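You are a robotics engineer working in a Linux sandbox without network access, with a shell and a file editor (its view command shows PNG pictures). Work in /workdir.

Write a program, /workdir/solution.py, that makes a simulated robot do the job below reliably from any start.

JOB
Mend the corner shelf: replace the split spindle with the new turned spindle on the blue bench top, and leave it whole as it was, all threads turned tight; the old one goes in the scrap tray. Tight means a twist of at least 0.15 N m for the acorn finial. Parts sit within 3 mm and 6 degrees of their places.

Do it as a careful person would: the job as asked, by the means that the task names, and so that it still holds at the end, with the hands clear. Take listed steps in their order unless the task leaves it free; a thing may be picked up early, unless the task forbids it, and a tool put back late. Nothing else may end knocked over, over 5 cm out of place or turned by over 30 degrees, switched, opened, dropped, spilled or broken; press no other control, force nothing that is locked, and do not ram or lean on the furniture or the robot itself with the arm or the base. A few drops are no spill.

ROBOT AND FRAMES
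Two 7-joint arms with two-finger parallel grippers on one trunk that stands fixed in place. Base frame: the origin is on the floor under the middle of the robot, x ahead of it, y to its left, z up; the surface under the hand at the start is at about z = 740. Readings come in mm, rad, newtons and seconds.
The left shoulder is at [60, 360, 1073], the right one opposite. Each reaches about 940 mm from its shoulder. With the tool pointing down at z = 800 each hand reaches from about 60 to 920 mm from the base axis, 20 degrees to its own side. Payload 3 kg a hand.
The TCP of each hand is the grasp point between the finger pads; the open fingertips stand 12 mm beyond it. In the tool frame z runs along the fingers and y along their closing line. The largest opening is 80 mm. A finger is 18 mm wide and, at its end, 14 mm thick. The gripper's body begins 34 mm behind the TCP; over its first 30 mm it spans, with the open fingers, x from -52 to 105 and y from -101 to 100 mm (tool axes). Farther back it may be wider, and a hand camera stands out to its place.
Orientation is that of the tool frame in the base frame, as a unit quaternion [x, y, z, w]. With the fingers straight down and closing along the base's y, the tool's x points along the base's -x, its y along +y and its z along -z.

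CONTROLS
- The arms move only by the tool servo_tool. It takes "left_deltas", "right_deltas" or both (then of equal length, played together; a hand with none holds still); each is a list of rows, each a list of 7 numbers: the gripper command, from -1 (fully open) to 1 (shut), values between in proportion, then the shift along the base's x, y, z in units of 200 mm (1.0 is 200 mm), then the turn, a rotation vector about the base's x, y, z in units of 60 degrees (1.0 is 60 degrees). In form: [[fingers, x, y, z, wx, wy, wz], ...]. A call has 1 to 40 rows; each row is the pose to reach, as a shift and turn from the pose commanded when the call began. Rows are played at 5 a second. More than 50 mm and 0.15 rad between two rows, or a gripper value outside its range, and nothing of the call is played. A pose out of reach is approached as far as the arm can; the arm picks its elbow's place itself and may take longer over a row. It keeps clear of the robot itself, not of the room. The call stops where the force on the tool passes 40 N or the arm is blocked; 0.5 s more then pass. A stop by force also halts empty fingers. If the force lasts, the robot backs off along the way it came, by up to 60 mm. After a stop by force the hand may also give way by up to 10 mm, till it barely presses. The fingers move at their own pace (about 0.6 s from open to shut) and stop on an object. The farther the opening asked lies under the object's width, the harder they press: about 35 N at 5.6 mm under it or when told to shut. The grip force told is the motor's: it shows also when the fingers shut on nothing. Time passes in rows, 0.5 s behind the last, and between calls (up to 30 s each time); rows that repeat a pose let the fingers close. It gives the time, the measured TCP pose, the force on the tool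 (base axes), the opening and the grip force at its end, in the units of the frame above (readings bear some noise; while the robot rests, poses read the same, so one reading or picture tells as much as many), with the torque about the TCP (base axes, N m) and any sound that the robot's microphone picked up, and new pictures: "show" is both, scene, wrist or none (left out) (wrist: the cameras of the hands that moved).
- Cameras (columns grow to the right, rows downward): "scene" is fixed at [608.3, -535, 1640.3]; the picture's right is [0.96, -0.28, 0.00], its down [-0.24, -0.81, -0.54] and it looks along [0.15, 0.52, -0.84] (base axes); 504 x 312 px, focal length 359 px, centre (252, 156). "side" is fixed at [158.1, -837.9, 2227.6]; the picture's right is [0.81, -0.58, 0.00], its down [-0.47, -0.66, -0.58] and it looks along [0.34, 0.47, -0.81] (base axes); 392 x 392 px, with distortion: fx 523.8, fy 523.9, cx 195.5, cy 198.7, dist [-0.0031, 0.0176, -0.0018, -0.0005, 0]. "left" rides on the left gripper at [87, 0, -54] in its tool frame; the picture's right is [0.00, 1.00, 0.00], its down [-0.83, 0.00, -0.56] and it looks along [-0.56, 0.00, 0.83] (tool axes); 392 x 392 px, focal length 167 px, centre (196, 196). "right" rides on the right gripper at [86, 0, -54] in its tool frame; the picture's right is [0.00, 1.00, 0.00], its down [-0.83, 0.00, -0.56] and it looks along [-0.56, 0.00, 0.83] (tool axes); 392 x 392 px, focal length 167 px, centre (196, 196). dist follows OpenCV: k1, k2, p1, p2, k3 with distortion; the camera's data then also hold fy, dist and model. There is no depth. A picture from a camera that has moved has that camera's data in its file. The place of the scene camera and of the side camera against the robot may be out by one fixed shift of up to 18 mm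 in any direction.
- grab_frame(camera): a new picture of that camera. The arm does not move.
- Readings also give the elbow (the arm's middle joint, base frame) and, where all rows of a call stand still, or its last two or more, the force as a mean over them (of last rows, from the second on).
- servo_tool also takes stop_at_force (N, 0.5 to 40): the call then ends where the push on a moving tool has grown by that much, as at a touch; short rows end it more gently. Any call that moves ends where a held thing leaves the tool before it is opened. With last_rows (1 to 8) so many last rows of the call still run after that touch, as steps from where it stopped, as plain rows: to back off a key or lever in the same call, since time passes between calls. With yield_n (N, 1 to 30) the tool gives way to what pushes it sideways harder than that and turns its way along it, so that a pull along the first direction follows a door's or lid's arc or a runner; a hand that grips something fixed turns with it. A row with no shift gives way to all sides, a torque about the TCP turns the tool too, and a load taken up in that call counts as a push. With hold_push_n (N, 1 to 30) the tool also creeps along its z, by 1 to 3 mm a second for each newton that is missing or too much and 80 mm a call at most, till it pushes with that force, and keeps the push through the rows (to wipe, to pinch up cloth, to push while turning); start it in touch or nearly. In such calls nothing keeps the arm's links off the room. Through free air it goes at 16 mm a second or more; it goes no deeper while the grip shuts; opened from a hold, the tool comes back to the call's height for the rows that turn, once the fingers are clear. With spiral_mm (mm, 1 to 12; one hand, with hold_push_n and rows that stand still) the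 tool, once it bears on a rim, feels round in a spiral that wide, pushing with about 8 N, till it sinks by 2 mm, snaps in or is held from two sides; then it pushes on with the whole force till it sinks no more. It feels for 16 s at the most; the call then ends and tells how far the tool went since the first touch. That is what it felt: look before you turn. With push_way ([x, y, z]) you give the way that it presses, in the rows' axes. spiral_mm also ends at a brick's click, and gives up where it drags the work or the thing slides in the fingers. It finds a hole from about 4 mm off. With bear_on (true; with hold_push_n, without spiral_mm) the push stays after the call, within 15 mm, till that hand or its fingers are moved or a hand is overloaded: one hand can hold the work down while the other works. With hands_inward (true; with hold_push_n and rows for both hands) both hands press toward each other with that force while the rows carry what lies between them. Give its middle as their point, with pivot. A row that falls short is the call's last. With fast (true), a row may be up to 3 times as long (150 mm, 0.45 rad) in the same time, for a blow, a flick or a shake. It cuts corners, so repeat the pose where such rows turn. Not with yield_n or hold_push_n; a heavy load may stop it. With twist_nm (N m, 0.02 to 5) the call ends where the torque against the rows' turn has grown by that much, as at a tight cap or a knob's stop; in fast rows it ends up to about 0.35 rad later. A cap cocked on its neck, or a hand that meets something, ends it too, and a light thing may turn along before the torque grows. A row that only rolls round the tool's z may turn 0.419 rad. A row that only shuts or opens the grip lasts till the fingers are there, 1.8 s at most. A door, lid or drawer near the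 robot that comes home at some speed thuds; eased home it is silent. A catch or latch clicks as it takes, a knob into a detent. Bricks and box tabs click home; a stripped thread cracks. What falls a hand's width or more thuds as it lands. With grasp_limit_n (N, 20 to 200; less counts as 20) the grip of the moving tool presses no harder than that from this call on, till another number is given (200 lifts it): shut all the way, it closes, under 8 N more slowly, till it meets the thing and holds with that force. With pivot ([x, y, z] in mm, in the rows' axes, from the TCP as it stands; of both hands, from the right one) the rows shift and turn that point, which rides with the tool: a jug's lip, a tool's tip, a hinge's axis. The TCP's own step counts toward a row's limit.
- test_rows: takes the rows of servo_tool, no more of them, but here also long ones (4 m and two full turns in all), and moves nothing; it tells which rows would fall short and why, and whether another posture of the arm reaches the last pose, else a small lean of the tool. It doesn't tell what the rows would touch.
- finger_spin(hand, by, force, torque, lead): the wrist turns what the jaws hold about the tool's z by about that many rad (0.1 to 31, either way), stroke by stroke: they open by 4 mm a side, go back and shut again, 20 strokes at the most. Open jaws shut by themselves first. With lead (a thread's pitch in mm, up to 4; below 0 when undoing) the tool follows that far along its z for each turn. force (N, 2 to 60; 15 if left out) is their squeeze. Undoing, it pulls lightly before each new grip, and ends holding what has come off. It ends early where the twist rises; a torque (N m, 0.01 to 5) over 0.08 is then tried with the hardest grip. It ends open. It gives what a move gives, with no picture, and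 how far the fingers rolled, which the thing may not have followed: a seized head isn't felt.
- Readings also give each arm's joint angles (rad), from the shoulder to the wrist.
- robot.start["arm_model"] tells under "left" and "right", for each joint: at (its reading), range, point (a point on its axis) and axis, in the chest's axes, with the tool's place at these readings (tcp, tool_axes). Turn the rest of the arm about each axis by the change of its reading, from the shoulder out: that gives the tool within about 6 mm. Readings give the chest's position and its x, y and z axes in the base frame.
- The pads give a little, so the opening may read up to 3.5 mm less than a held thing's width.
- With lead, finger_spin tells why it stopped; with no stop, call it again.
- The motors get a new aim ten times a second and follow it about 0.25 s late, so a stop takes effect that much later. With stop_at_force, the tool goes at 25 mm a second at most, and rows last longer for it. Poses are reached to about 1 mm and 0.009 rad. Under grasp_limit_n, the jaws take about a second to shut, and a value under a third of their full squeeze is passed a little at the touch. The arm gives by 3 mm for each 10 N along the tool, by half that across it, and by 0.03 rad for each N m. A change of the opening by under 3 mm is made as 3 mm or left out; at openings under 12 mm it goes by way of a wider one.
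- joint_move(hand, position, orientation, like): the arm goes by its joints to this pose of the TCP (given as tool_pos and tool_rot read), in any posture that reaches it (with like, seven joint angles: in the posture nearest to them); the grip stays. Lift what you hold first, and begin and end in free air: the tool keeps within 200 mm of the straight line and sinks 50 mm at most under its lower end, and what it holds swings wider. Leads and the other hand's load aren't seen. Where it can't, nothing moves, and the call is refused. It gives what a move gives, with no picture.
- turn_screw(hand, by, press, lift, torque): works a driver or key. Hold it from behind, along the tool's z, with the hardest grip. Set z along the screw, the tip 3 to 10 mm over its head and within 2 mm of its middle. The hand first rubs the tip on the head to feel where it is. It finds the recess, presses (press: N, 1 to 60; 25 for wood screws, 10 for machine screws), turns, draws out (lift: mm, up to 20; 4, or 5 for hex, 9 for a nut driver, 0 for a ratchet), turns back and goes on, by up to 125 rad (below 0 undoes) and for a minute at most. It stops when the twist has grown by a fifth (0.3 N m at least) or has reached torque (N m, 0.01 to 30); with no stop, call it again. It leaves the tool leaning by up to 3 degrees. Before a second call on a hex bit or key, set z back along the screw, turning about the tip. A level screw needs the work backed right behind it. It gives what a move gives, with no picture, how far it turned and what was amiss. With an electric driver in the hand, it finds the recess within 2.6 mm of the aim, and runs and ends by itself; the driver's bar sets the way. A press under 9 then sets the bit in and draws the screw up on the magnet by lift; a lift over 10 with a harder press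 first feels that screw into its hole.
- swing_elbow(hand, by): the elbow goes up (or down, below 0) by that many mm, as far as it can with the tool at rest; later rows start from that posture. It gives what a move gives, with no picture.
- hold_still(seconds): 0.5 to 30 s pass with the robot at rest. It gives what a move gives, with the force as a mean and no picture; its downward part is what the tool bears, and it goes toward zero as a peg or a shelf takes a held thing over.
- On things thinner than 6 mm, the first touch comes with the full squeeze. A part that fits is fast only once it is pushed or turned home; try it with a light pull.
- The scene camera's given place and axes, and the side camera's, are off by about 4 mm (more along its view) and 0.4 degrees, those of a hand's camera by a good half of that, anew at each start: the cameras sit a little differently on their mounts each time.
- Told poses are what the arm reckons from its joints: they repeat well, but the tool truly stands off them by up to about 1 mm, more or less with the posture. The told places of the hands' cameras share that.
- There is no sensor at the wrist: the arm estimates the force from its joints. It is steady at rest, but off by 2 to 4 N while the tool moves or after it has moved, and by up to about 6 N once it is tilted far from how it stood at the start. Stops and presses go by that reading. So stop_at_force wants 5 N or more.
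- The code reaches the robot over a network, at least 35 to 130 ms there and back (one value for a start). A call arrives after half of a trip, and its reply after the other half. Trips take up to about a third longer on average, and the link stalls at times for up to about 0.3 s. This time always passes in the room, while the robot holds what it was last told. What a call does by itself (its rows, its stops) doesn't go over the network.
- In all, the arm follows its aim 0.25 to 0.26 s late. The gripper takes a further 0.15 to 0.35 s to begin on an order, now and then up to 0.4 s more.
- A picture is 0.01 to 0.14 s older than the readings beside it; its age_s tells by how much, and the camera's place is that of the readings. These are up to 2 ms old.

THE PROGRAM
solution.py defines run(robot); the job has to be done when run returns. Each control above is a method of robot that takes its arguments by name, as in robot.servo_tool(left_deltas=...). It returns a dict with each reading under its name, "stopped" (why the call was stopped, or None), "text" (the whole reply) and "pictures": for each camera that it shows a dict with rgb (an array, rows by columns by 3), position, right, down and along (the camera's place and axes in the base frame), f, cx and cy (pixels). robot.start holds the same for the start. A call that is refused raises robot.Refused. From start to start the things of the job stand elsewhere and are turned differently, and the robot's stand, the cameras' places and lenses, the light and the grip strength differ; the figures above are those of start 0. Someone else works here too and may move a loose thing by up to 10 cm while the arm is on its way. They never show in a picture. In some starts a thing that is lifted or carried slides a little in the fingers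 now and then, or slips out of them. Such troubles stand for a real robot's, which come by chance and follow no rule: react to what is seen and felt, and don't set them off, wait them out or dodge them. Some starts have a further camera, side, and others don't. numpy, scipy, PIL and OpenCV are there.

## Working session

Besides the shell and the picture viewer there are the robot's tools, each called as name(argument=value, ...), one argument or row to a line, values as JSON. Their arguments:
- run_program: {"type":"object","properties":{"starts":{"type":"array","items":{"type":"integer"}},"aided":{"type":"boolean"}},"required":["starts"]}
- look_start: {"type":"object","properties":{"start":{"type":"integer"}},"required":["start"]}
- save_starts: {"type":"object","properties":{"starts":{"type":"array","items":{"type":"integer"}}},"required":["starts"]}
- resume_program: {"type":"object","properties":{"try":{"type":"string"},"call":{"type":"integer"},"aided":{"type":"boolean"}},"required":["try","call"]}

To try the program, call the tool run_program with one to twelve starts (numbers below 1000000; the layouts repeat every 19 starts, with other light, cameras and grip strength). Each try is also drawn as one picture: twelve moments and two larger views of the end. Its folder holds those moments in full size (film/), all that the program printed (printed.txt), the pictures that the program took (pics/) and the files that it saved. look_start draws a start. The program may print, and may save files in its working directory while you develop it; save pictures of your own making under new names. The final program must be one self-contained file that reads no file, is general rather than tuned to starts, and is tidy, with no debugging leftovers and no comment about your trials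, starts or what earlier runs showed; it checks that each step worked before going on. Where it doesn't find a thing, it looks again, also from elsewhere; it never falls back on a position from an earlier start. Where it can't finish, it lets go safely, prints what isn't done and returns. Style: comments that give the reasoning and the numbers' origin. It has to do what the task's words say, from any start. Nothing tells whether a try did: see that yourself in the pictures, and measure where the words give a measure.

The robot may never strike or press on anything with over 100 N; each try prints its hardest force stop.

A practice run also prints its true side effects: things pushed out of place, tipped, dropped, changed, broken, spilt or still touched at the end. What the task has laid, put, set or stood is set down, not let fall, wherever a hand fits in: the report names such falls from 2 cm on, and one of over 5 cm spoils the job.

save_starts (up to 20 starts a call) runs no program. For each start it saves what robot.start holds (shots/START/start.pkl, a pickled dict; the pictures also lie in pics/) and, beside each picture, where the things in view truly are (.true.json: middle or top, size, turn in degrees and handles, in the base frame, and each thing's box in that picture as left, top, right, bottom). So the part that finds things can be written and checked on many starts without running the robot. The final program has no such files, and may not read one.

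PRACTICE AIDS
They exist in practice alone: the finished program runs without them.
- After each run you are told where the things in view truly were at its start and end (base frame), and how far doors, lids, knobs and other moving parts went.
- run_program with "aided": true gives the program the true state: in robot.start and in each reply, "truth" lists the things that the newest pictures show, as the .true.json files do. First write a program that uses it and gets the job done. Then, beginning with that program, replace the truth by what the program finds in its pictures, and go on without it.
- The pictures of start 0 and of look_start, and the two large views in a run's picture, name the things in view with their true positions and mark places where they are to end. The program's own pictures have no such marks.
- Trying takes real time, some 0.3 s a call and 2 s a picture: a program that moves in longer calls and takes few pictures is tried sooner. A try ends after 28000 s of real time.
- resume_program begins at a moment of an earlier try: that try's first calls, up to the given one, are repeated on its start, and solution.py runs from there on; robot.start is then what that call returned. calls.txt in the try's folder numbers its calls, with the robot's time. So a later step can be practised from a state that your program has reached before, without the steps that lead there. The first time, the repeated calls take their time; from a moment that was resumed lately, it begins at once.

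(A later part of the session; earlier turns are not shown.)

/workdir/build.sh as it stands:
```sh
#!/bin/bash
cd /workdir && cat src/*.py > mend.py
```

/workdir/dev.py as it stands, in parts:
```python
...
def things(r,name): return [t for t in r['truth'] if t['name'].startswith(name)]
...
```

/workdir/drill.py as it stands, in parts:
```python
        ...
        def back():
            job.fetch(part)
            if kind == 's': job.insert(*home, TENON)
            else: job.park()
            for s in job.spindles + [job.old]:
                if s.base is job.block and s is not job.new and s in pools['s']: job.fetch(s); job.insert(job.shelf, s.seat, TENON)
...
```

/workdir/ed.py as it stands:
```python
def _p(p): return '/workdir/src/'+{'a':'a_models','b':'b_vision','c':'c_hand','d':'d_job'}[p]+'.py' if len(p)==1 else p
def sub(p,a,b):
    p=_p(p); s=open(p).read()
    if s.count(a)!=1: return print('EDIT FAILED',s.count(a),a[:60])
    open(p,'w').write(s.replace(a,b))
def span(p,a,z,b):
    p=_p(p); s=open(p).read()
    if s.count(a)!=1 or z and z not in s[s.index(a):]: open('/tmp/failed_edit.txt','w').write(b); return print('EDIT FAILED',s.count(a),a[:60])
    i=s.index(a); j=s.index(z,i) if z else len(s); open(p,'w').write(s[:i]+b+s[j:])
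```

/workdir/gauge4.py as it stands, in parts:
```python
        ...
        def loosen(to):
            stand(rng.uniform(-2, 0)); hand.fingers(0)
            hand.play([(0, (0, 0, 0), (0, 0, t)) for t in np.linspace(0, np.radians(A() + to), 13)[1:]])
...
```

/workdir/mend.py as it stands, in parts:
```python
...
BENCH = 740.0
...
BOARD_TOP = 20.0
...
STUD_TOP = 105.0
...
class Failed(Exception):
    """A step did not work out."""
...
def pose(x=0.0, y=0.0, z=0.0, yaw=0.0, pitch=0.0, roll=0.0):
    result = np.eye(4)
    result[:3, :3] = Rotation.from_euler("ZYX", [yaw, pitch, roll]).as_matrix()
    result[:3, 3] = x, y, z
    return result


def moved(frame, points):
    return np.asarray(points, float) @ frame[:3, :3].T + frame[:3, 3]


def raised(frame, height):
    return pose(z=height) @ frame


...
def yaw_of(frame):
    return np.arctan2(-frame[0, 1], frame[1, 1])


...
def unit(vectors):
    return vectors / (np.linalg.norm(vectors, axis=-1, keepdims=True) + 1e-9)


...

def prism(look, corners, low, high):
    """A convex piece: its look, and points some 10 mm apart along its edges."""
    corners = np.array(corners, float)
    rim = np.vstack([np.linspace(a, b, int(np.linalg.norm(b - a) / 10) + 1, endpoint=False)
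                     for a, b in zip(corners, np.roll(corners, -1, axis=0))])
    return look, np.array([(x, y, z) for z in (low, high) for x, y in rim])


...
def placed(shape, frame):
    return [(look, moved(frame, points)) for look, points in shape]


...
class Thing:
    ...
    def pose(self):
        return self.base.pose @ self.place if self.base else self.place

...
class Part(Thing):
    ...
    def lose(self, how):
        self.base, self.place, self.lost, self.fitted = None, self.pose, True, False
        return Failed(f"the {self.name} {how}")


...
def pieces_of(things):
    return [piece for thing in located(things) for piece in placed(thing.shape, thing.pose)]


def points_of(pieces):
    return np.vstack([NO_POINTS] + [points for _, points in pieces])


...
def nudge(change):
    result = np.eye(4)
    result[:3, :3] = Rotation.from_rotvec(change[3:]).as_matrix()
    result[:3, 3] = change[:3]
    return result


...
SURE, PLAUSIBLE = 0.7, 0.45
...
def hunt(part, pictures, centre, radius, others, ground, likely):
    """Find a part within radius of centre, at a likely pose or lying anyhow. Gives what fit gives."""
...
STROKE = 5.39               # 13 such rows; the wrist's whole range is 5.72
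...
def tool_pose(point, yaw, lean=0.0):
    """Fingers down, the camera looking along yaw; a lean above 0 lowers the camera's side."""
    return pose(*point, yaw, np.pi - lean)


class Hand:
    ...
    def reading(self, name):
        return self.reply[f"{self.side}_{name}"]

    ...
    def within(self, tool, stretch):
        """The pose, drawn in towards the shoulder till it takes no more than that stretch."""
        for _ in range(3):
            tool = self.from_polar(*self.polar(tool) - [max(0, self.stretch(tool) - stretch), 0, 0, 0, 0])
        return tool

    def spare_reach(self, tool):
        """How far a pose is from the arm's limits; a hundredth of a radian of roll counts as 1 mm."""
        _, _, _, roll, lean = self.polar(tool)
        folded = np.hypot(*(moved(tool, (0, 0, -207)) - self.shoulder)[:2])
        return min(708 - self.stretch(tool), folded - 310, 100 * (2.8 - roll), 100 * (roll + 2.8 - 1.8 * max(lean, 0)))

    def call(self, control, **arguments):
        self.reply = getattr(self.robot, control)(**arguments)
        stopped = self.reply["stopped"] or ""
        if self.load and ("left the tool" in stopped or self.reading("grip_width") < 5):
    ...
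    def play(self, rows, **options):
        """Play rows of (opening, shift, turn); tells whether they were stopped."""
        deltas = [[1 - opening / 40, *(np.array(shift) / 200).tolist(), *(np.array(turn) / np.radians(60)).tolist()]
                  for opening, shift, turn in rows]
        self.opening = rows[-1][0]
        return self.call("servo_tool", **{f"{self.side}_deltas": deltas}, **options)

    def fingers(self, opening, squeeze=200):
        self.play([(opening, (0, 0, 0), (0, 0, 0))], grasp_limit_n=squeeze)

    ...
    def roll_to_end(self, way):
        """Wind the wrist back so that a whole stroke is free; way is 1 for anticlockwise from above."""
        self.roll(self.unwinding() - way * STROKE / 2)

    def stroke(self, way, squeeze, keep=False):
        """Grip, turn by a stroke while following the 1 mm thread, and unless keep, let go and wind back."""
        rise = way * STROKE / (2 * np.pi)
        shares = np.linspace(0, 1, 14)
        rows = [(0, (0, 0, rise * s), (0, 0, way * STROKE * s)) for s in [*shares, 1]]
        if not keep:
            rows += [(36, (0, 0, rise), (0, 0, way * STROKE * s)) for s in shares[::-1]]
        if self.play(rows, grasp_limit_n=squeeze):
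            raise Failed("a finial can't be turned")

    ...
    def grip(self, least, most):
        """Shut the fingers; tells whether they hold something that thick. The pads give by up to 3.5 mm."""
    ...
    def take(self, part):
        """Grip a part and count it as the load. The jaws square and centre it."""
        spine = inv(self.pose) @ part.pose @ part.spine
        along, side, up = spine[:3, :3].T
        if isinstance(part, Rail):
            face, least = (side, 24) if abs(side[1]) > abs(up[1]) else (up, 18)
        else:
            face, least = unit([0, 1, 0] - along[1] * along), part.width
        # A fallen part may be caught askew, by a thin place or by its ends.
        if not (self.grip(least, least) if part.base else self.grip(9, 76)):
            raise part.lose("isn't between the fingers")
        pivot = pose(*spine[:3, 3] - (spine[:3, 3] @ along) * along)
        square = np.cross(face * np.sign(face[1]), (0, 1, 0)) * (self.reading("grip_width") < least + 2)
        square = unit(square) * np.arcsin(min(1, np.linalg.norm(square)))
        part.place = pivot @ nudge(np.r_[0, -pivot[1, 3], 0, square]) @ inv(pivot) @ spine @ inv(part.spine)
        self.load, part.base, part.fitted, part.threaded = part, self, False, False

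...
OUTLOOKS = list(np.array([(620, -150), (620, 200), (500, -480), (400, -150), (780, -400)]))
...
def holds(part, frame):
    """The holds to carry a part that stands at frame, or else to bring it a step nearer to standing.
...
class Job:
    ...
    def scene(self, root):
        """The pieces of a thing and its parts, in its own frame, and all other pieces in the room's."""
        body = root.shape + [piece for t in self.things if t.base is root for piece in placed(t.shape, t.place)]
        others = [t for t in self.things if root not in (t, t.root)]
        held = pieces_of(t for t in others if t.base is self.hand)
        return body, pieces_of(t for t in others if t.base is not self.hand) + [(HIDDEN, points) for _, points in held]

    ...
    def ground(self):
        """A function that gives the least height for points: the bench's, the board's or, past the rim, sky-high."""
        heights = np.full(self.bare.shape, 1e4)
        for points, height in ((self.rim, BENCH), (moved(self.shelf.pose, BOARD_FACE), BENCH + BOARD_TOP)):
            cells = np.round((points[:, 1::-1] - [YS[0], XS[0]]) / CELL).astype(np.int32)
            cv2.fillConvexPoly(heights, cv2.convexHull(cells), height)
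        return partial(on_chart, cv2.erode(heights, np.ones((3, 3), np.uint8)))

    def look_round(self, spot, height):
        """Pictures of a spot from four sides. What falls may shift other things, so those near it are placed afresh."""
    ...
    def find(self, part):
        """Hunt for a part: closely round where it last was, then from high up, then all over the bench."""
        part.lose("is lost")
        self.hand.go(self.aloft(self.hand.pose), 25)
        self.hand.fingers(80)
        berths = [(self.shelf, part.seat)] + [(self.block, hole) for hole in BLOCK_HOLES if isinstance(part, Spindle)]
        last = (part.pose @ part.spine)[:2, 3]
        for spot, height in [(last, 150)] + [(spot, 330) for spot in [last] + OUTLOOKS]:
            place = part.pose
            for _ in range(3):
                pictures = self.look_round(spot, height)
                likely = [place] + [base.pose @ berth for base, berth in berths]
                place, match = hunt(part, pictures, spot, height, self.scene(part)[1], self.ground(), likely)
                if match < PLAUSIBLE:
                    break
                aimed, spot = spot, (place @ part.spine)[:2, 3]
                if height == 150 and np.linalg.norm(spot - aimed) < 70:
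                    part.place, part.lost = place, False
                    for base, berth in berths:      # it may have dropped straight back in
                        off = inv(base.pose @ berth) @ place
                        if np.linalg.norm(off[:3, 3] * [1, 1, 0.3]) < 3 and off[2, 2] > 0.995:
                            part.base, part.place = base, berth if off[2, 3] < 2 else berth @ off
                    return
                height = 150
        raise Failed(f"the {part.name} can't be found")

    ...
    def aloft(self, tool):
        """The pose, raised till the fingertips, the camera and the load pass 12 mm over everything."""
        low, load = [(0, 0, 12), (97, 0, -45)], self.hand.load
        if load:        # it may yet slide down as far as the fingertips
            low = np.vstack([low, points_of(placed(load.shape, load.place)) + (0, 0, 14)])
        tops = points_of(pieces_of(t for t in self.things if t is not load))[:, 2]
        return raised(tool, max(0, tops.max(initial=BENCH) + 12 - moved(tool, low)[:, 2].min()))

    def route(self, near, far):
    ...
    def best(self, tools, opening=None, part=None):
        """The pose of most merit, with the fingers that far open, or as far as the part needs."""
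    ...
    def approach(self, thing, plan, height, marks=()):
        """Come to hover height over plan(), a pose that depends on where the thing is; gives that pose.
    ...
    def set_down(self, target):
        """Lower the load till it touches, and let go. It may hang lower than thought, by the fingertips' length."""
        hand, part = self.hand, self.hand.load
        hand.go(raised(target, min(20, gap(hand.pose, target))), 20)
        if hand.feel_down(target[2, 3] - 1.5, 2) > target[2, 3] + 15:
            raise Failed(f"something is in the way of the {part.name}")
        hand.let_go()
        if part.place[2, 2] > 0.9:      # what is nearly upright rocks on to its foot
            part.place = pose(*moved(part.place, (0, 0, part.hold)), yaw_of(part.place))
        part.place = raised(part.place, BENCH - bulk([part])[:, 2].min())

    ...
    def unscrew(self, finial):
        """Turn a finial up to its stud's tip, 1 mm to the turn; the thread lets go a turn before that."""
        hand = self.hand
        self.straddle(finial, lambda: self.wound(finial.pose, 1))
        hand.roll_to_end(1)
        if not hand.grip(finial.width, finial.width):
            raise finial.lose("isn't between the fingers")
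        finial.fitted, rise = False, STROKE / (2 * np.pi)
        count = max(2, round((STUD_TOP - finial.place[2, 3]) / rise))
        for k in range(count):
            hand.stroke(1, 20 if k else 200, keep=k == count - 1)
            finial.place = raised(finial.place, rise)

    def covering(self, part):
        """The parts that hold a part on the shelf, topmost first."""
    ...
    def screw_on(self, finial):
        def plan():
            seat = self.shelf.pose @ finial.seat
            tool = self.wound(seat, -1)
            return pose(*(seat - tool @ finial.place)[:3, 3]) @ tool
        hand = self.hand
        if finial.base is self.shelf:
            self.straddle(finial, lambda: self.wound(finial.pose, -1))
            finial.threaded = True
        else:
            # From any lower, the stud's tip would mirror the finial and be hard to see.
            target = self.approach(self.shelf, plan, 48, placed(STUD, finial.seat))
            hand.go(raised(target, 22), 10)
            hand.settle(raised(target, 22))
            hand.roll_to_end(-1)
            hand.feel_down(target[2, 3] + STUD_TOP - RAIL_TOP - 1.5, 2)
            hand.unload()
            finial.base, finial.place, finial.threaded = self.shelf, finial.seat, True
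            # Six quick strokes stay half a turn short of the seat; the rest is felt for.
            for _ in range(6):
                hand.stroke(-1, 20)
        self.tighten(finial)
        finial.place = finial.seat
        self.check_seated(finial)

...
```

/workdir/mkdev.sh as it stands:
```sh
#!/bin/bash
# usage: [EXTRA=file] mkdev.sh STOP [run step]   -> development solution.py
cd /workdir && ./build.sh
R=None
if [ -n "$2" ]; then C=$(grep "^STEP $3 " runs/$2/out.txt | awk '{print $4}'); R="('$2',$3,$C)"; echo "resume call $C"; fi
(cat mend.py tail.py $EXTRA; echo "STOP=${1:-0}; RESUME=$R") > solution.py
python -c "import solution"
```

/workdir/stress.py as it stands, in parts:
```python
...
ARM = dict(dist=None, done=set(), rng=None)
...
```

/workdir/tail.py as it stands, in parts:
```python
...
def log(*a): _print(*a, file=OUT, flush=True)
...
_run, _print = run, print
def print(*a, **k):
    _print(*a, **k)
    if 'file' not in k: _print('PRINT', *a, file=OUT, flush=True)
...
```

```bash
cd /workdir && cp -r src src_v8 && python - <<'E'
from ed import *
sub('a','''def prism(look, corners, low, high):
''','''def swing(pivot, start, end):
    """The turn about a point that takes one direction to another."""
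    result = pose(*pivot)
    result[:3, :3] = Rotation.from_quat([*np.cross(start, end), 1 + np.dot(start, end)]).as_matrix()
    return result @ pose(*-pivot)


def prism(look, corners, low, high):
''')
sub('c','''        pivot = pose(*spine[:3, 3] - (spine[:3, 3] @ along) * along)
        square = np.cross(face * np.sign(face[1]), (0, 1, 0)) * (self.reading("grip_width") < least + 2)
        square = unit(square) * np.arcsin(min(1, np.linalg.norm(square)))
        part.place = pivot @ nudge(np.r_[0, -pivot[1, 3], 0, square]) @ inv(pivot) @ spine @ inv(part.spine)
''','''        pivot = spine[:3, 3] - (spine[:3, 3] @ along) * along
        if self.reading("grip_width") < least + 2:
            spine = swing(pivot, face * np.sign(face[1]), (0, 1, 0)) @ spine
        part.place = pose(y=-pivot[1]) @ spine @ inv(part.spine)
''')
sub('c','''    def stroke(self, way, squeeze, keep=False):
        """Grip, turn by a stroke while following the 1 mm thread, and unless keep, let go and wind back."""
''','''    def loosen(self):
        """Break loose what the fingers grip: slowly, since a hard grip passes on all of the arm's wobble."""
        self.play([(0, (0, 0, 0), (0, 0, turn)) for turn in np.linspace(0.2, 1.2, 6)])
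        self.fingers(36)

    def stroke(self, way, keep=False):
        """Grip lightly, turn by a stroke while following the 1 mm thread, and unless keep, let go and wind back."""
''')
sub('c','''grasp_limit_n=squeeze):
            raise Failed("a finial''','''grasp_limit_n=20):
            raise Failed("a finial''')
sub('d','''        hand.roll_to_end(1)
        if not hand.grip(finial.width, finial.width):
            raise finial.lose("isn't between the fingers")
        finial.fitted, rise = False, STROKE / (2 * np.pi)
        count = max(2, round((STUD_TOP - finial.place[2, 3]) / rise))
        for k in range(count):
            hand.stroke(1, 20 if k else 200, keep=k == count - 1)
''','''        if not hand.grip(finial.width, finial.width):
            raise finial.lose("isn't between the fingers")
        finial.fitted, rise = False, STROKE / (2 * np.pi)
        hand.loosen()
        hand.roll_to_end(1)
        count = max(2, round((STUD_TOP - finial.place[2, 3]) / rise))
        for k in range(count):
            hand.stroke(1, keep=k == count - 1)
''')
sub('d','hand.stroke(-1, 20)','hand.stroke(-1)')
sub('d','''        if part.place[2, 2] > 0.9:      # what is nearly upright rocks on to its foot
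            part.place = pose(*moved(part.place, (0, 0, part.hold)), yaw_of(part.place))
''','''        for axis in part.place.T[:3, :3]:
            if abs(axis[2]) > 0.9:      # what stands nearly square on the bench rocks till it does
                part.place = swing(hand.pose[:3, 3], axis * np.sign(axis[2]), (0, 0, 1)) @ part.place
''')
sub('d','''        tops = points_of(pieces_of(t for t in self.things if t is not load))[:, 2]
        return raised(tool, max(0, tops.max(initial=BENCH) + 12 - moved(tool, low)[:, 2].min()))
''','''        tops = [BENCH, *points_of(pieces_of(t for t in self.things if t is not load))[:, 2]]
        # A lost part may be as tall as it last was, and on the board.
        tops += [BENCH + BOARD_TOP + np.ptp(points_of(placed(t.shape, t.pose))[:, 2]) for t in self.things if t.lost]
        return raised(tool, max(0, max(tops) + 12 - moved(tool, low)[:, 2].min()))
''')
sub('d','''            place = part.pose
            for _ in range(3):
                pictures = self.look_round(spot, height)
                likely = [place] + [base.pose @ berth for base, berth in berths]
                place, match = hunt(part, pictures, spot, height, self.scene(part)[1], self.ground(), likely)
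                if match < PLAUSIBLE:
                    break
                aimed, spot = spot, (place @ part.spine)[:2, 3]
                if height == 150 and np.linalg.norm(spot - aimed) < 70:
                    part.place, part.lost = place, False
''','''            for _ in range(3):
                try:
                    pictures = self.look_round(spot, height)
                except Failed:      # it may stick up into the hand's way; the next look is from higher up
                    break
                likely = [part.pose] + [base.pose @ berth for base, berth in berths]
                place, match = hunt(part, pictures, spot, height, self.scene(part)[1], self.ground(), likely)
                if match < PLAUSIBLE:
                    break
                part.place, aimed, spot = place, spot, (place @ part.spine)[:2, 3]
                if height == 150 and np.linalg.norm(spot - aimed) < 70:
                    part.lost = False
''')
E
./build.sh; awk 'length>120' mend.py; cat stress.py; cat stress2.py; cat drill3.py
```

```text
# ---- forced drops (development only)
import os, zlib
_play, _lift = Hand.play, Job.lift
ARM = dict(dist=None, done=set(), rng=None)
WHICH = range(3, 15)
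SEED = 0
def lift(self, part, least):
    if ARM['rng'] is None: ARM['rng'] = np.random.default_rng(zlib.crc32(str(self.shelf.pose.round()).encode()) + SEED)
    if K in WHICH and K not in ARM['done']:
        ARM['done'].add(K)
        ARM['dist'] = ARM['rng'].uniform(25, 130) if K <= 8 else ARM['rng'].uniform(30, 380)
        log('ARMED', K, ARM['dist'])
    else: ARM['dist'] = None
    _lift(self, part, least)
Job.lift = lift
def play(self, rows, **options):
    if self.load and ARM['dist'] is not None and not options:
        d = np.cumsum(np.linalg.norm(np.diff([np.zeros(3)] + [np.array(r[1], float) for r in rows], axis=0), axis=1))
        if d[-1] > ARM['dist']:
            k = int(np.searchsorted(d, ARM['dist'])); ARM['dist'] = None
            w = self.reading('grip_width') + 8
            _play(self, rows[:k + 1] + [(w, *r[1:]) for r in (rows[k:] + [rows[-1]] * 3)[:1]] * 4)
            log('FORCED DROP', self.load.name, self.pose[:3, 3])
            self.fingers(0)
            return None
        ARM['dist'] -= d[-1]
    return _play(self, rows, **options)
Hand.play = play


# ---- forced drops at the berths (development only)
import zlib
_play, _lift = Hand.play, Job.lift
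ARM = dict(rise=None, over=None, done=set(), rng=None)
def lift(self, part, least):
    if ARM['rng'] is None: ARM['rng'] = np.random.default_rng(zlib.crc32(str(self.shelf.pose.round()).encode()))
    rng = ARM['rng']; ARM['rise'] = ARM['over'] = None
    key = (part.name, K <= 8)
    if (key, 'up') not in ARM['done'] and part.base and part.name not in ('corner finial', 'third finial'):
        ARM['done'].add((key, 'up')); ARM['rise'] = self.hand.pose[2, 3] + rng.uniform(1, 7)
    elif (key, 'down') not in ARM['done'] and K > 8 and part.name not in ('first finial', 'third finial'):
        ARM['done'].add((key, 'down')); ARM['over'] = rng.uniform(9, 22) if isinstance(part, Rail) else rng.uniform(8, 11)
    _lift(self, part, least)
Job.lift = lift
def play(self, rows, **options):
    k = None
    if self.load and ARM['rise']:
        k = next((k for k, r in enumerate(rows) if self.pose[2, 3] + r[1][2] > ARM['rise']), None)
    elif self.load and ARM['over']:
        off = (self.load.pose - JOB.shelf.pose @ self.load.seat)[:3, 3]
        k = next((k for k, r in enumerate(rows) if np.linalg.norm(off + r[1]) < ARM['over']), None)
    if k is None: return _play(self, rows, **options)
    ARM['rise'] = ARM['over'] = None
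    log('FORCED DROP', self.load.name); _print('(drop', self.load.name + ')', end=' ')
    _play(self, rows[:k + 1], **options)
    self.fingers(self.reading('grip_width') + 8)
    part = self.unload()
    self.go(raised(self.pose, 50), 15)
    raise part.lose("slipped")
Hand.play = play


# ---- spindle insertion drill with aiming errors (development only)
def steps(self):
    for k in range(RESUME[1] - 1): yield "skip", None
    def trial(e):
        part = self.new
        self.fetch(part)
        COUNT[0] = 0; ERR[:] = e
        try:
            self.insert(self.shelf, part.seat, TENON)
            print(e, 'ok', COUNT[0])
        except Failed as f: print(e, f, COUNT[0])
        ERR[:] = 0, 0
    for e in ERRORS: yield "trial", lambda: trial(e)
Job.steps = steps
COUNT = [0]; ERR = [0, 0]; _wiggle = Hand.wiggle; _approach = Job.approach
def wiggle(self): COUNT[0] += 1; _wiggle(self)
Hand.wiggle = wiggle
Job.approach = lambda self, *a: pose(*ERR) @ _approach(self, *a)
ERRORS = [(2.5,0), (0,2.5), (-2.5,0), (0,-2.5), (2.5,2.5), (-2.5,2.5), (0,0)]
```

```bash
cd /workdir && python - <<'E'
from ed import *
sub('d','''                try:
                    pictures = self.look_round(spot, height)
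                except Failed:      # it may stick up into the hand's way; the next look is from higher up
                    break
''','''                pictures = self.look_round(spot, height)
''')
sub('d','''        for spot, height in [(last, 150)] + [(spot, 330) for spot in [last] + OUTLOOKS]:
''','''        heights = (330, 150) if isinstance(part, Rail) else (150, 330)      # a rail may stick up into the hand's way
        for spot, height in [(last, height) for height in heights] + [(spot, 330) for spot in OUTLOOKS]:
''')
sub('d','''"""Hunt for a part: closely round where it last was, then from high up, then all over the bench."""''',
'''"""Hunt for a part round where it last was, then all over the bench. Only a find from close by counts."""''')
E
./build.sh; awk 'length>120' mend.py
python - <<'E'
import mend, final_v7, numpy as np
from mend import *
rng=np.random.default_rng(0); worst=0
for k in range(300):
    res=[]
    T=tool_pose(rng.normal(size=3)*3+[500,0,760],rng.normal(),rng.uniform(-.8,.5)); P=pose(500,0,745,*rng.normal(size=3)); w=rng.choice([15,18,24,25,40]); i=rng.integers(3,15)
    for m in (mend,final_v7):
        class R: start={'right_tool_pos':T[:3,3],'right_tool_rot':Rotation.from_matrix(T[:3,:3]).as_quat(),'right_grip_width':w}
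        j=m.Job(R); p=j.things[i]; p.base,p.place=None,P; j.hand.grip=lambda *a:True; j.hand.take(p); res.append(p.place)
    worst=max(worst,np.abs(res[0]-res[1]).max())
print('take() differs by',worst)
E
cat > stress3.py <<'E'


# ---- a rail on end counts as lost once (development only)
WHICH = (6, 7, 10, 11)
_pick = Job.pick
def pick(self, part):
    if isinstance(part, Rail) and not part.lost and (part.pose @ part.spine)[2, 0] > 0.9 and K in (6, 11) and ('end', K) not in ARM['done']:
        ARM['done'].add(('end', K)); log('FORCED LOSS on end'); _print('(on end)', end=' ')
        self.approach(part, lambda: self.best(holds(part, part.pose), part=part), 48)
        part.lose('')
    _pick(self, part)
Job.pick = pick
E
EXTRA="stress.py stress3.py" ./mkdev.sh 12
```

```text
take() differs by 7.347458593276404e-07
```

run_program(
  starts=[711,713,705,707,708,710],
  aided=true,
)

```text
start 711: the program ran to its end; ended at 839 s after 436 calls; force stops 0; side effects: none; picture: runs/070_start711/film.png
truly, at the start (base frame, mm): galleried corner shelf middle [499.0, -57.0, 793.0], turned 142.0 degrees; turned spindle middle [602.0, -10.0, 790.0], turned 142.0 degrees; turned spindle middle [615.0, -310.0, 789.0], turned -90.0 degrees; turned spindle middle [525.0, 51.0, 790.0], turned 142.0 degrees; turned spindle middle [610.0, -79.0, 790.0], turned 142.0 degrees; turned spindle middle [580.0, -118.0, 790.0], turned 142.0 degrees; turned spindle middle [549.0, -157.0, 790.0], turned 142.0 degrees; lower gallery rail middle [562.0, 22.0, 829.0], turned 142.0 degrees; upper gallery rail middle [579.0, -119.0, 829.0], turned -128.0 degrees; acorn finial middle [641.0, -40.0, 857.0], turned 142.0 degrees; acorn finial middle [486.0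, 81.0, 857.0], turned 142.0 degrees; acorn finial middle [519.0, -195.0, 857.0], turned 142.0 degrees; split spindle middle [563.0, 21.0, 790.0], turned 142.0 degrees; scrap tray top [615.0, 280.0, 744.0], turned -90.0 degrees; scrap tray middle [615.0, 280.0, 757.0], turned -90.0 degrees
truly, at the end (base frame, mm): galleried corner shelf middle [495.0, -58.0, 793.0], turned 143.0 degrees; turned spindle middle [597.0, -9.0, 790.0], turned 143.0 degrees; turned spindle middle [615.0, -310.0, 789.0], turned -90.0 degrees; turned spindle middle [519.0, 50.0, 790.0], turned 143.0 degrees; turned spindle middle [606.0, -78.0, 790.0], turned 142.0 degrees; turned spindle middle [577.0, -118.0, 790.0], turned 142.0 degrees; turned spindle middle [547.0, -157.0, 790.0], turned 142.0 degrees; lower gallery rail middle [556.0, 22.0, 829.0], turned 143.0 degrees; upper gallery rail middle [776.0, -509.0, 749.0], turned 158.0 degrees; acorn finial middle [351.0, 25.0, 759.0], turned 134.0 degrees; acorn finial middle [700.0, -200.0, 759.0], turned 87.0 degrees; acorn finial middle [350.0, -50.0, 759.0], turned 83.0 degrees; split spindle middle [558.0, 21.0, 790.0], turned 143.0 degrees; scrap tray top [615.0, 280.0, 744.0], turned -90.0 degrees
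Trying to take off the upper rail: the upper rail slipped out of the fingers
(on end) Trying to take off the upper rail: the upper rail slipped out of the fingers
Trying to take off the upper rail: the right hand can't get to [ 690. -468. 1057.]
Trying to take off the upper rail: the right hand can't get to [ 690. -468. 1058.]
Trying to take off the upper rail: the right hand can't get to [ 690. -468. 1058.]
Trying to take off the upper rail: the right hand can't get to [ 690. -468. 1058.]
Trying to put away what the hand holds: the right hand can't get to [ 690. -468. 1058.]
Trying to put away what the hand holds: the right hand can't get to [ 688. -469. 1059.]
Trying to put away what the hand holds: the right hand can't get to [ 683. -469. 1059.]
Trying to put away what the hand holds: the right hand can't get to [ 679. -468. 1059.]
Trying to put away what the hand holds: the right hand can't get to [ 675. -469. 1059.]
Trying to put away what the hand holds: the right hand can't get to [ 672. -468. 1059.]
Trying to clear the hand away: the right hand can't get to [ 540. -360. 1140.]
Trying to clear the hand away: the right hand can't get to [ 540. -360. 1140.]
Trying to clear the hand away: the right hand can't get to [ 540. -360. 1140.]
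Trying to clear the hand away: the right hand can't get to [ 540. -360. 1140.]
Trying to clear the hand away: the right hand can't get to [ 540. -360. 1140.]
Trying to clear the hand away: the right hand can't get to [ 540. -360. 1140.]
Not done: take off the upper rail; put the split spindle in the tray; fit the new spindle; fit the upper rail; fit the first finial; fit the corner finial; fit the third finial

start 713: the program ran to its end; ended at 560 s after 212 calls; force stops 0; side effects: none; picture: runs/070_start713/film.png
truly, at the start (base frame, mm): galleried corner shelf middle [506.0, -24.0, 793.0], turned -147.0 degrees; turned spindle middle [494.0, 89.0, 790.0], turned -147.0 degrees; turned spindle middle [665.0, -310.0, 789.0], turned -90.0 degrees; turned spindle middle [412.0, 35.0, 790.0], turned -147.0 degrees; turned spindle middle [563.0, 74.0, 790.0], turned -147.0 degrees; turned spindle middle [590.0, 33.0, 790.0], turned -147.0 degrees; turned spindle middle [617.0, -8.0, 790.0], turned -147.0 degrees; lower gallery rail middle [451.0, 61.0, 829.0], turned -147.0 degrees; upper gallery rail middle [591.0, 31.0, 829.0], turned -57.0 degrees; acorn finial middle [536.0, 116.0, 857.0], turned -147.0 degrees; acorn finial middle [371.0, 8.0, 857.0], turned -147.0 degrees; acorn finial middle [643.0, -49.0, 857.0], turned -147.0 degrees; split spindle middle [453.0, 62.0, 790.0], turned -147.0 degrees; scrap tray top [809.0, 50.0, 744.0], turned 36.0 degrees; scrap tray middle [809.0, 50.0, 757.0], turned 36.0 degrees
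truly, at the end (base frame, mm): galleried corner shelf middle [480.0, -58.0, 793.0], turned -144.0 degrees; turned spindle middle [462.0, 54.0, 790.0], turned -144.0 degrees; turned spindle middle [665.0, -310.0, 789.0], turned -90.0 degrees; turned spindle middle [382.0, -4.0, 790.0], turned -144.0 degrees; turned spindle middle [531.0, 43.0, 790.0], turned -145.0 degrees; turned spindle middle [560.0, 4.0, 790.0], turned -145.0 degrees; turned spindle middle [589.0, -36.0, 790.0], turned -144.0 degrees; lower gallery rail middle [421.0, 24.0, 829.0], turned -144.0 degrees; upper gallery rail middle [507.0, -513.0, 749.0], turned 120.0 degrees; acorn finial middle [525.0, -174.0, 759.0], turned 160.0 degrees; acorn finial middle [401.0, 200.0, 759.0], turned 156.0 degrees; acorn finial middle [450.0, -150.0, 759.0], turned 177.0 degrees; split spindle middle [422.0, 25.0, 790.0], turned -144.0 degrees; scrap tray top [816.0, 54.0, 744.0], turned 36.0 degrees
Trying to take off the upper rail: the upper rail slipped out of the fingers
Trying to take off the upper rail: the upper rail slipped out of the fingers
Trying to take off the upper rail: the hand has no room or reach for that
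Trying to take off the upper rail: the hand has no room or reach for that
Trying to take off the upper rail: the hand has no room or reach for that
Trying to take off the upper rail: the hand has no room or reach for that
Trying to put away what the hand holds: the hand has no room or reach for that
Trying to put away what the hand holds: the hand has no room or reach for that
Trying to put away what the hand holds: the hand has no room or reach for that
Trying to put away what the hand holds: the hand has no room or reach for that
Trying to put away what the hand holds: the hand has no room or reach for that
Trying to put away what the hand holds: the hand has no room or reach for that
Not done: take off the upper rail; put the split spindle in the tray; fit the new spindle; fit the upper rail; fit the first finial; fit the corner finial; fit the third finial

start 705: the program ran to its end; ended at 450 s after 169 calls; force stops 0; side effects: none; picture: runs/070_start705/film.png
truly, at the start (base frame, mm): galleried corner shelf middle [675.0, -81.0, 793.0], turned -176.0 degrees; turned spindle middle [720.0, 23.0, 790.0], turned -176.0 degrees; turned spindle middle [615.0, -260.0, 789.0], turned -90.0 degrees; turned spindle middle [622.0, 17.0, 790.0], turned -176.0 degrees; turned spindle middle [773.0, -22.0, 790.0], turned -176.0 degrees; turned spindle middle [776.0, -72.0, 790.0], turned -176.0 degrees; turned spindle middle [779.0, -121.0, 790.0], turned -176.0 degrees; lower gallery rail middle [669.0, 20.0, 829.0], turned -176.0 degrees; upper gallery rail middle [776.0, -74.0, 829.0], turned -86.0 degrees; acorn finial middle [769.0, 27.0, 857.0], turned -176.0 degrees; acorn finial middle [573.0, 14.0, 857.0], turned -176.0 degrees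; acorn finial middle [782.0, -170.0, 857.0], turned -176.0 degrees; split spindle middle [671.0, 20.0, 790.0], turned -176.0 degrees; scrap tray top [620.0, 154.0, 744.0], turned -20.0 degrees; scrap tray middle [620.0, 154.0, 757.0], turned -20.0 degrees
truly, at the end (base frame, mm): galleried corner shelf middle [632.0, -99.0, 793.0], turned -175.0 degrees; turned spindle middle [674.0, 6.0, 790.0], turned -174.0 degrees; turned spindle middle [615.0, -260.0, 789.0], turned -90.0 degrees; turned spindle middle [576.0, -3.0, 790.0], turned -175.0 degrees; turned spindle middle [728.0, -38.0, 790.0], turned -176.0 degrees; turned spindle middle [733.0, -87.0, 790.0], turned -176.0 degrees; turned spindle middle [737.0, -137.0, 790.0], turned -176.0 degrees; lower gallery rail middle [623.0, 1.0, 829.0], turned -175.0 degrees; upper gallery rail middle [846.0, 32.0, 749.0], turned -81.0 degrees; acorn finial middle [424.0, -127.0, 759.0], turned 149.0 degrees; acorn finial middle [474.0, -251.0, 759.0], turned 138.0 degrees; acorn finial middle [500.0, -175.0, 759.0], turned 141.0 degrees; split spindle middle [625.0, 2.0, 790.0], turned -174.0 degrees; scrap tray top [620.0, 154.0, 744.0], turned -20.0 degrees
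Trying to take off the upper rail: the upper rail slipped out of the fingers
Trying to take off the upper rail: the hand can't get at the upper rail
Trying to take off the upper rail: the hand can't get at the upper rail
Trying to take off the upper rail: the hand can't get at the upper rail
Trying to take off the upper rail: the hand can't get at the upper rail
Trying to take off the upper rail: the hand can't get at the upper rail
Not done: take off the upper rail; put the split spindle in the tray; fit the new spindle; fit the upper rail; fit the first finial; fit the corner finial; fit the third finial; leave the shelf where it stood

start 707: the program ran to its end; ended at 800 s after 342 calls; force stops 0; side effects: none; picture: runs/070_start707/film.png
truly, at the start (base frame, mm): galleried corner shelf middle [654.0, -129.0, 793.0], turned 105.0 degrees; turned spindle middle [765.0, -153.0, 790.0], turned 105.0 degrees; turned spindle middle [665.0, -310.0, 789.0], turned -90.0 degrees; turned spindle middle [740.0, -58.0, 790.0], turned 105.0 degrees; turned spindle middle [731.0, -214.0, 790.0], turned 105.0 degrees; turned spindle middle [683.0, -226.0, 790.0], turned 105.0 degrees; turned spindle middle [635.0, -239.0, 790.0], turned 105.0 degrees; lower gallery rail middle [752.0, -104.0, 829.0], turned 105.0 degrees; upper gallery rail middle [681.0, -227.0, 829.0], turned -165.0 degrees; acorn finial middle [778.0, -201.0, 857.0], turned 105.0 degrees; acorn finial middle [727.0, -11.0, 857.0], turned 105.0 degrees; acorn finial middle [588.0, -252.0, 857.0], turned 105.0 degrees; split spindle middle [753.0, -106.0, 790.0], turned 105.0 degrees; scrap tray top [665.0, 280.0, 744.0], turned -90.0 degrees; scrap tray middle [665.0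, 280.0, 757.0], turned -90.0 degrees
truly, at the end (base frame, mm): galleried corner shelf middle [652.0, -130.0, 793.0], turned 106.0 degrees; turned spindle middle [763.0, -153.0, 790.0], turned 106.0 degrees; turned spindle middle [665.0, -310.0, 789.0], turned -91.0 degrees; turned spindle middle [737.0, -58.0, 790.0], turned 105.0 degrees; turned spindle middle [729.0, -214.0, 790.0], turned 106.0 degrees; turned spindle middle [682.0, -227.0, 790.0], turned 106.0 degrees; turned spindle middle [635.0, -240.0, 790.0], turned 106.0 degrees; lower gallery rail middle [805.0, -13.0, 749.0], turned 119.0 degrees; upper gallery rail middle [473.0, -345.0, 749.0], turned -60.0 degrees; acorn finial middle [574.0, 2.0, 759.0], turned 119.0 degrees; acorn finial middle [475.0, -148.0, 759.0], turned 71.0 degrees; acorn finial middle [525.0, -74.0, 759.0], turned 82.0 degrees; split spindle middle [750.0, -105.0, 790.0], turned 105.0 degrees; scrap tray top [665.0, 280.0, 744.0], turned -90.0 degrees
Trying to take off the upper rail: the upper rail slipped out of the fingers
(on end) Trying to take off the lower rail: the lower rail slipped out of the fingers
Trying to take off the lower rail: the hand can't get at the lower rail
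Trying to take off the lower rail: the hand can't get at the lower rail
Trying to take off the lower rail: the hand can't get at the lower rail
Trying to take off the lower rail: the hand can't get at the lower rail
Trying to take off the lower rail: the hand can't get at the lower rail
Not done: take off the lower rail; put the split spindle in the tray; fit the new spindle; fit the lower rail; fit the upper rail; fit the first finial; fit the corner finial; fit the third finial

start 708: the program ran to its end; ended at 454 s after 170 calls; force stops 0; side effects: none; picture: runs/070_start708/film.png
truly, at the start (base frame, mm): galleried corner shelf middle [618.0, -114.0, 793.0], turned 162.0 degrees; turned spindle middle [699.0, -34.0, 790.0], turned 162.0 degrees; turned spindle middle [615.0, -360.0, 789.0], turned -90.0 degrees; turned spindle middle [605.0, -4.0, 790.0], turned 162.0 degrees; turned spindle middle [731.0, -96.0, 790.0], turned 162.0 degrees; turned spindle middle [715.0, -143.0, 790.0], turned 162.0 degrees; turned spindle middle [700.0, -190.0, 790.0], turned 162.0 degrees; lower gallery rail middle [650.0, -18.0, 829.0], turned 162.0 degrees; upper gallery rail middle [715.0, -145.0, 829.0], turned -108.0 degrees; acorn finial middle [746.0, -49.0, 857.0], turned 162.0 degrees; acorn finial middle [558.0, 11.0, 857.0], turned 162.0 degrees; acorn finial middle [685.0, -237.0, 857.0], turned 162.0 degrees; split spindle middle [652.0, -19.0, 790.0], turned 162.0 degrees; scrap tray top [615.0, 230.0, 744.0], turned -90.0 degrees; scrap tray middle [615.0, 230.0, 757.0], turned -90.0 degrees; shelf leaflet middle [889.0, -193.0, 873.0], turned -89.0 degrees
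truly, at the end (base frame, mm): galleried corner shelf middle [589.0, -119.0, 793.0], turned 163.0 degrees; turned spindle middle [668.0, -37.0, 790.0], turned 163.0 degrees; turned spindle middle [615.0, -360.0, 789.0], turned -90.0 degrees; turned spindle middle [574.0, -8.0, 790.0], turned 163.0 degrees; turned spindle middle [701.0, -99.0, 790.0], turned 162.0 degrees; turned spindle middle [687.0, -146.0, 790.0], turned 163.0 degrees; turned spindle middle [667.0, -192.0, 791.0], turned 157.0 degrees; lower gallery rail middle [619.0, -22.0, 829.0], turned 163.0 degrees; upper gallery rail middle [773.0, -124.0, 752.0], turned -91.0 degrees; acorn finial middle [450.0, -150.0, 759.0], turned 127.0 degrees; acorn finial middle [400.0, -76.0, 759.0], turned 113.0 degrees; acorn finial middle [500.0, -226.0, 759.0], turned 119.0 degrees; split spindle middle [621.0, -23.0, 790.0], turned 163.0 degrees; scrap tray top [615.0, 230.0, 744.0], turned -90.0 degrees
Trying to take off the upper rail: the upper rail slipped out of the fingers
Trying to take off the upper rail: the hand can't get at the upper rail
Trying to take off the upper rail: the hand can't get at the upper rail
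Trying to take off the upper rail: the hand can't get at the upper rail
Trying to take off the upper rail: the hand can't get at the upper rail
Trying to take off the upper rail: the hand can't get at the upper rail
Not done: take off the upper rail; put the split spindle in the tray; fit the new spindle; fit the upper rail; fit the first finial; fit the corner finial; fit the third finial; leave the shelf where it stood

start 710: the program ran to its end; ended at 1248 s after 550 calls; force stops 0; side effects: none; picture: runs/070_start710/film.png
truly, at the start (base frame, mm): galleried corner shelf middle [471.0, 4.0, 793.0], turned 104.0 degrees; turned spindle middle [582.0, -21.0, 790.0], turned 104.0 degrees; turned spindle middle [615.0, -260.0, 789.0], turned -90.0 degrees; turned spindle middle [558.0, 74.0, 790.0], turned 104.0 degrees; turned spindle middle [546.0, -81.0, 790.0], turned 104.0 degrees; turned spindle middle [499.0, -93.0, 790.0], turned 104.0 degrees; turned spindle middle [451.0, -106.0, 790.0], turned 104.0 degrees; lower gallery rail middle [569.0, 28.0, 829.0], turned 104.0 degrees; upper gallery rail middle [497.0, -94.0, 829.0], turned -166.0 degrees; acorn finial middle [594.0, -69.0, 857.0], turned 104.0 degrees; acorn finial middle [546.0, 122.0, 857.0], turned 104.0 degrees; acorn finial middle [403.0, -118.0, 857.0], turned 104.0 degrees; split spindle middle [570.0, 26.0, 790.0], turned 104.0 degrees; scrap tray top [761.0, 138.0, 744.0], turned -93.0 degrees
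truly, at the end (base frame, mm): galleried corner shelf middle [435.0, 32.0, 793.0], turned 114.0 degrees; turned spindle middle [542.0, 10.0, 790.0], turned 112.0 degrees; turned spindle middle [608.0, -288.0, 767.0], turned -17.0 degrees; turned spindle middle [501.0, 112.0, 791.0], turned 99.0 degrees; turned spindle middle [523.0, -40.0, 790.0], turned 114.0 degrees; turned spindle middle [478.0, -60.0, 790.0], turned 114.0 degrees; turned spindle middle [433.0, -79.0, 790.0], turned 114.0 degrees; lower gallery rail middle [448.0, -371.0, 749.0], turned -60.0 degrees; upper gallery rail middle [701.0, -147.0, 749.0], turned -90.0 degrees; acorn finial middle [401.0, 176.0, 759.0], turned 101.0 degrees; acorn finial middle [475.0, -250.0, 759.0], turned 48.0 degrees; acorn finial middle [374.0, 100.0, 759.0], turned 91.0 degrees; split spindle middle [757.0, 137.0, 752.0], turned 110.0 degrees; scrap tray top [762.0, 139.0, 744.0], turned -93.0 degrees
Trying to take off the upper rail: the upper rail slipped out of the fingers
Trying to take off the upper rail: the right hand can't get to [ 424. -156.  868.]
Trying to take off the lower rail: the lower rail slipped out of the fingers
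Trying to take off the lower rail: the lower rail slipped out of the fingers
Trying to put the split spindle in the tray: the fingers met something on their way to the split spindle
Trying to put the split spindle in the tray: the fingers met something on their way to the split spindle
Trying to put the split spindle in the tray: the fingers met something on their way to the split spindle
Trying to fit the new spindle: the new spindle isn't between the fingers
Trying to fit the new spindle: the hand can't get at the new spindle
Trying to fit the new spindle: the hand can't get at the new spindle
Trying to fit the new spindle: the hand can't get at the new spindle
Trying to fit the new spindle: the hand can't get at the new spindle
Trying to fit the new spindle: the hand can't get at the new spindle
Not done: fit the new spindle; fit the lower rail; fit the upper rail; fit the first finial; fit the corner finial; fit the third finial; leave the shelf where it stood
```

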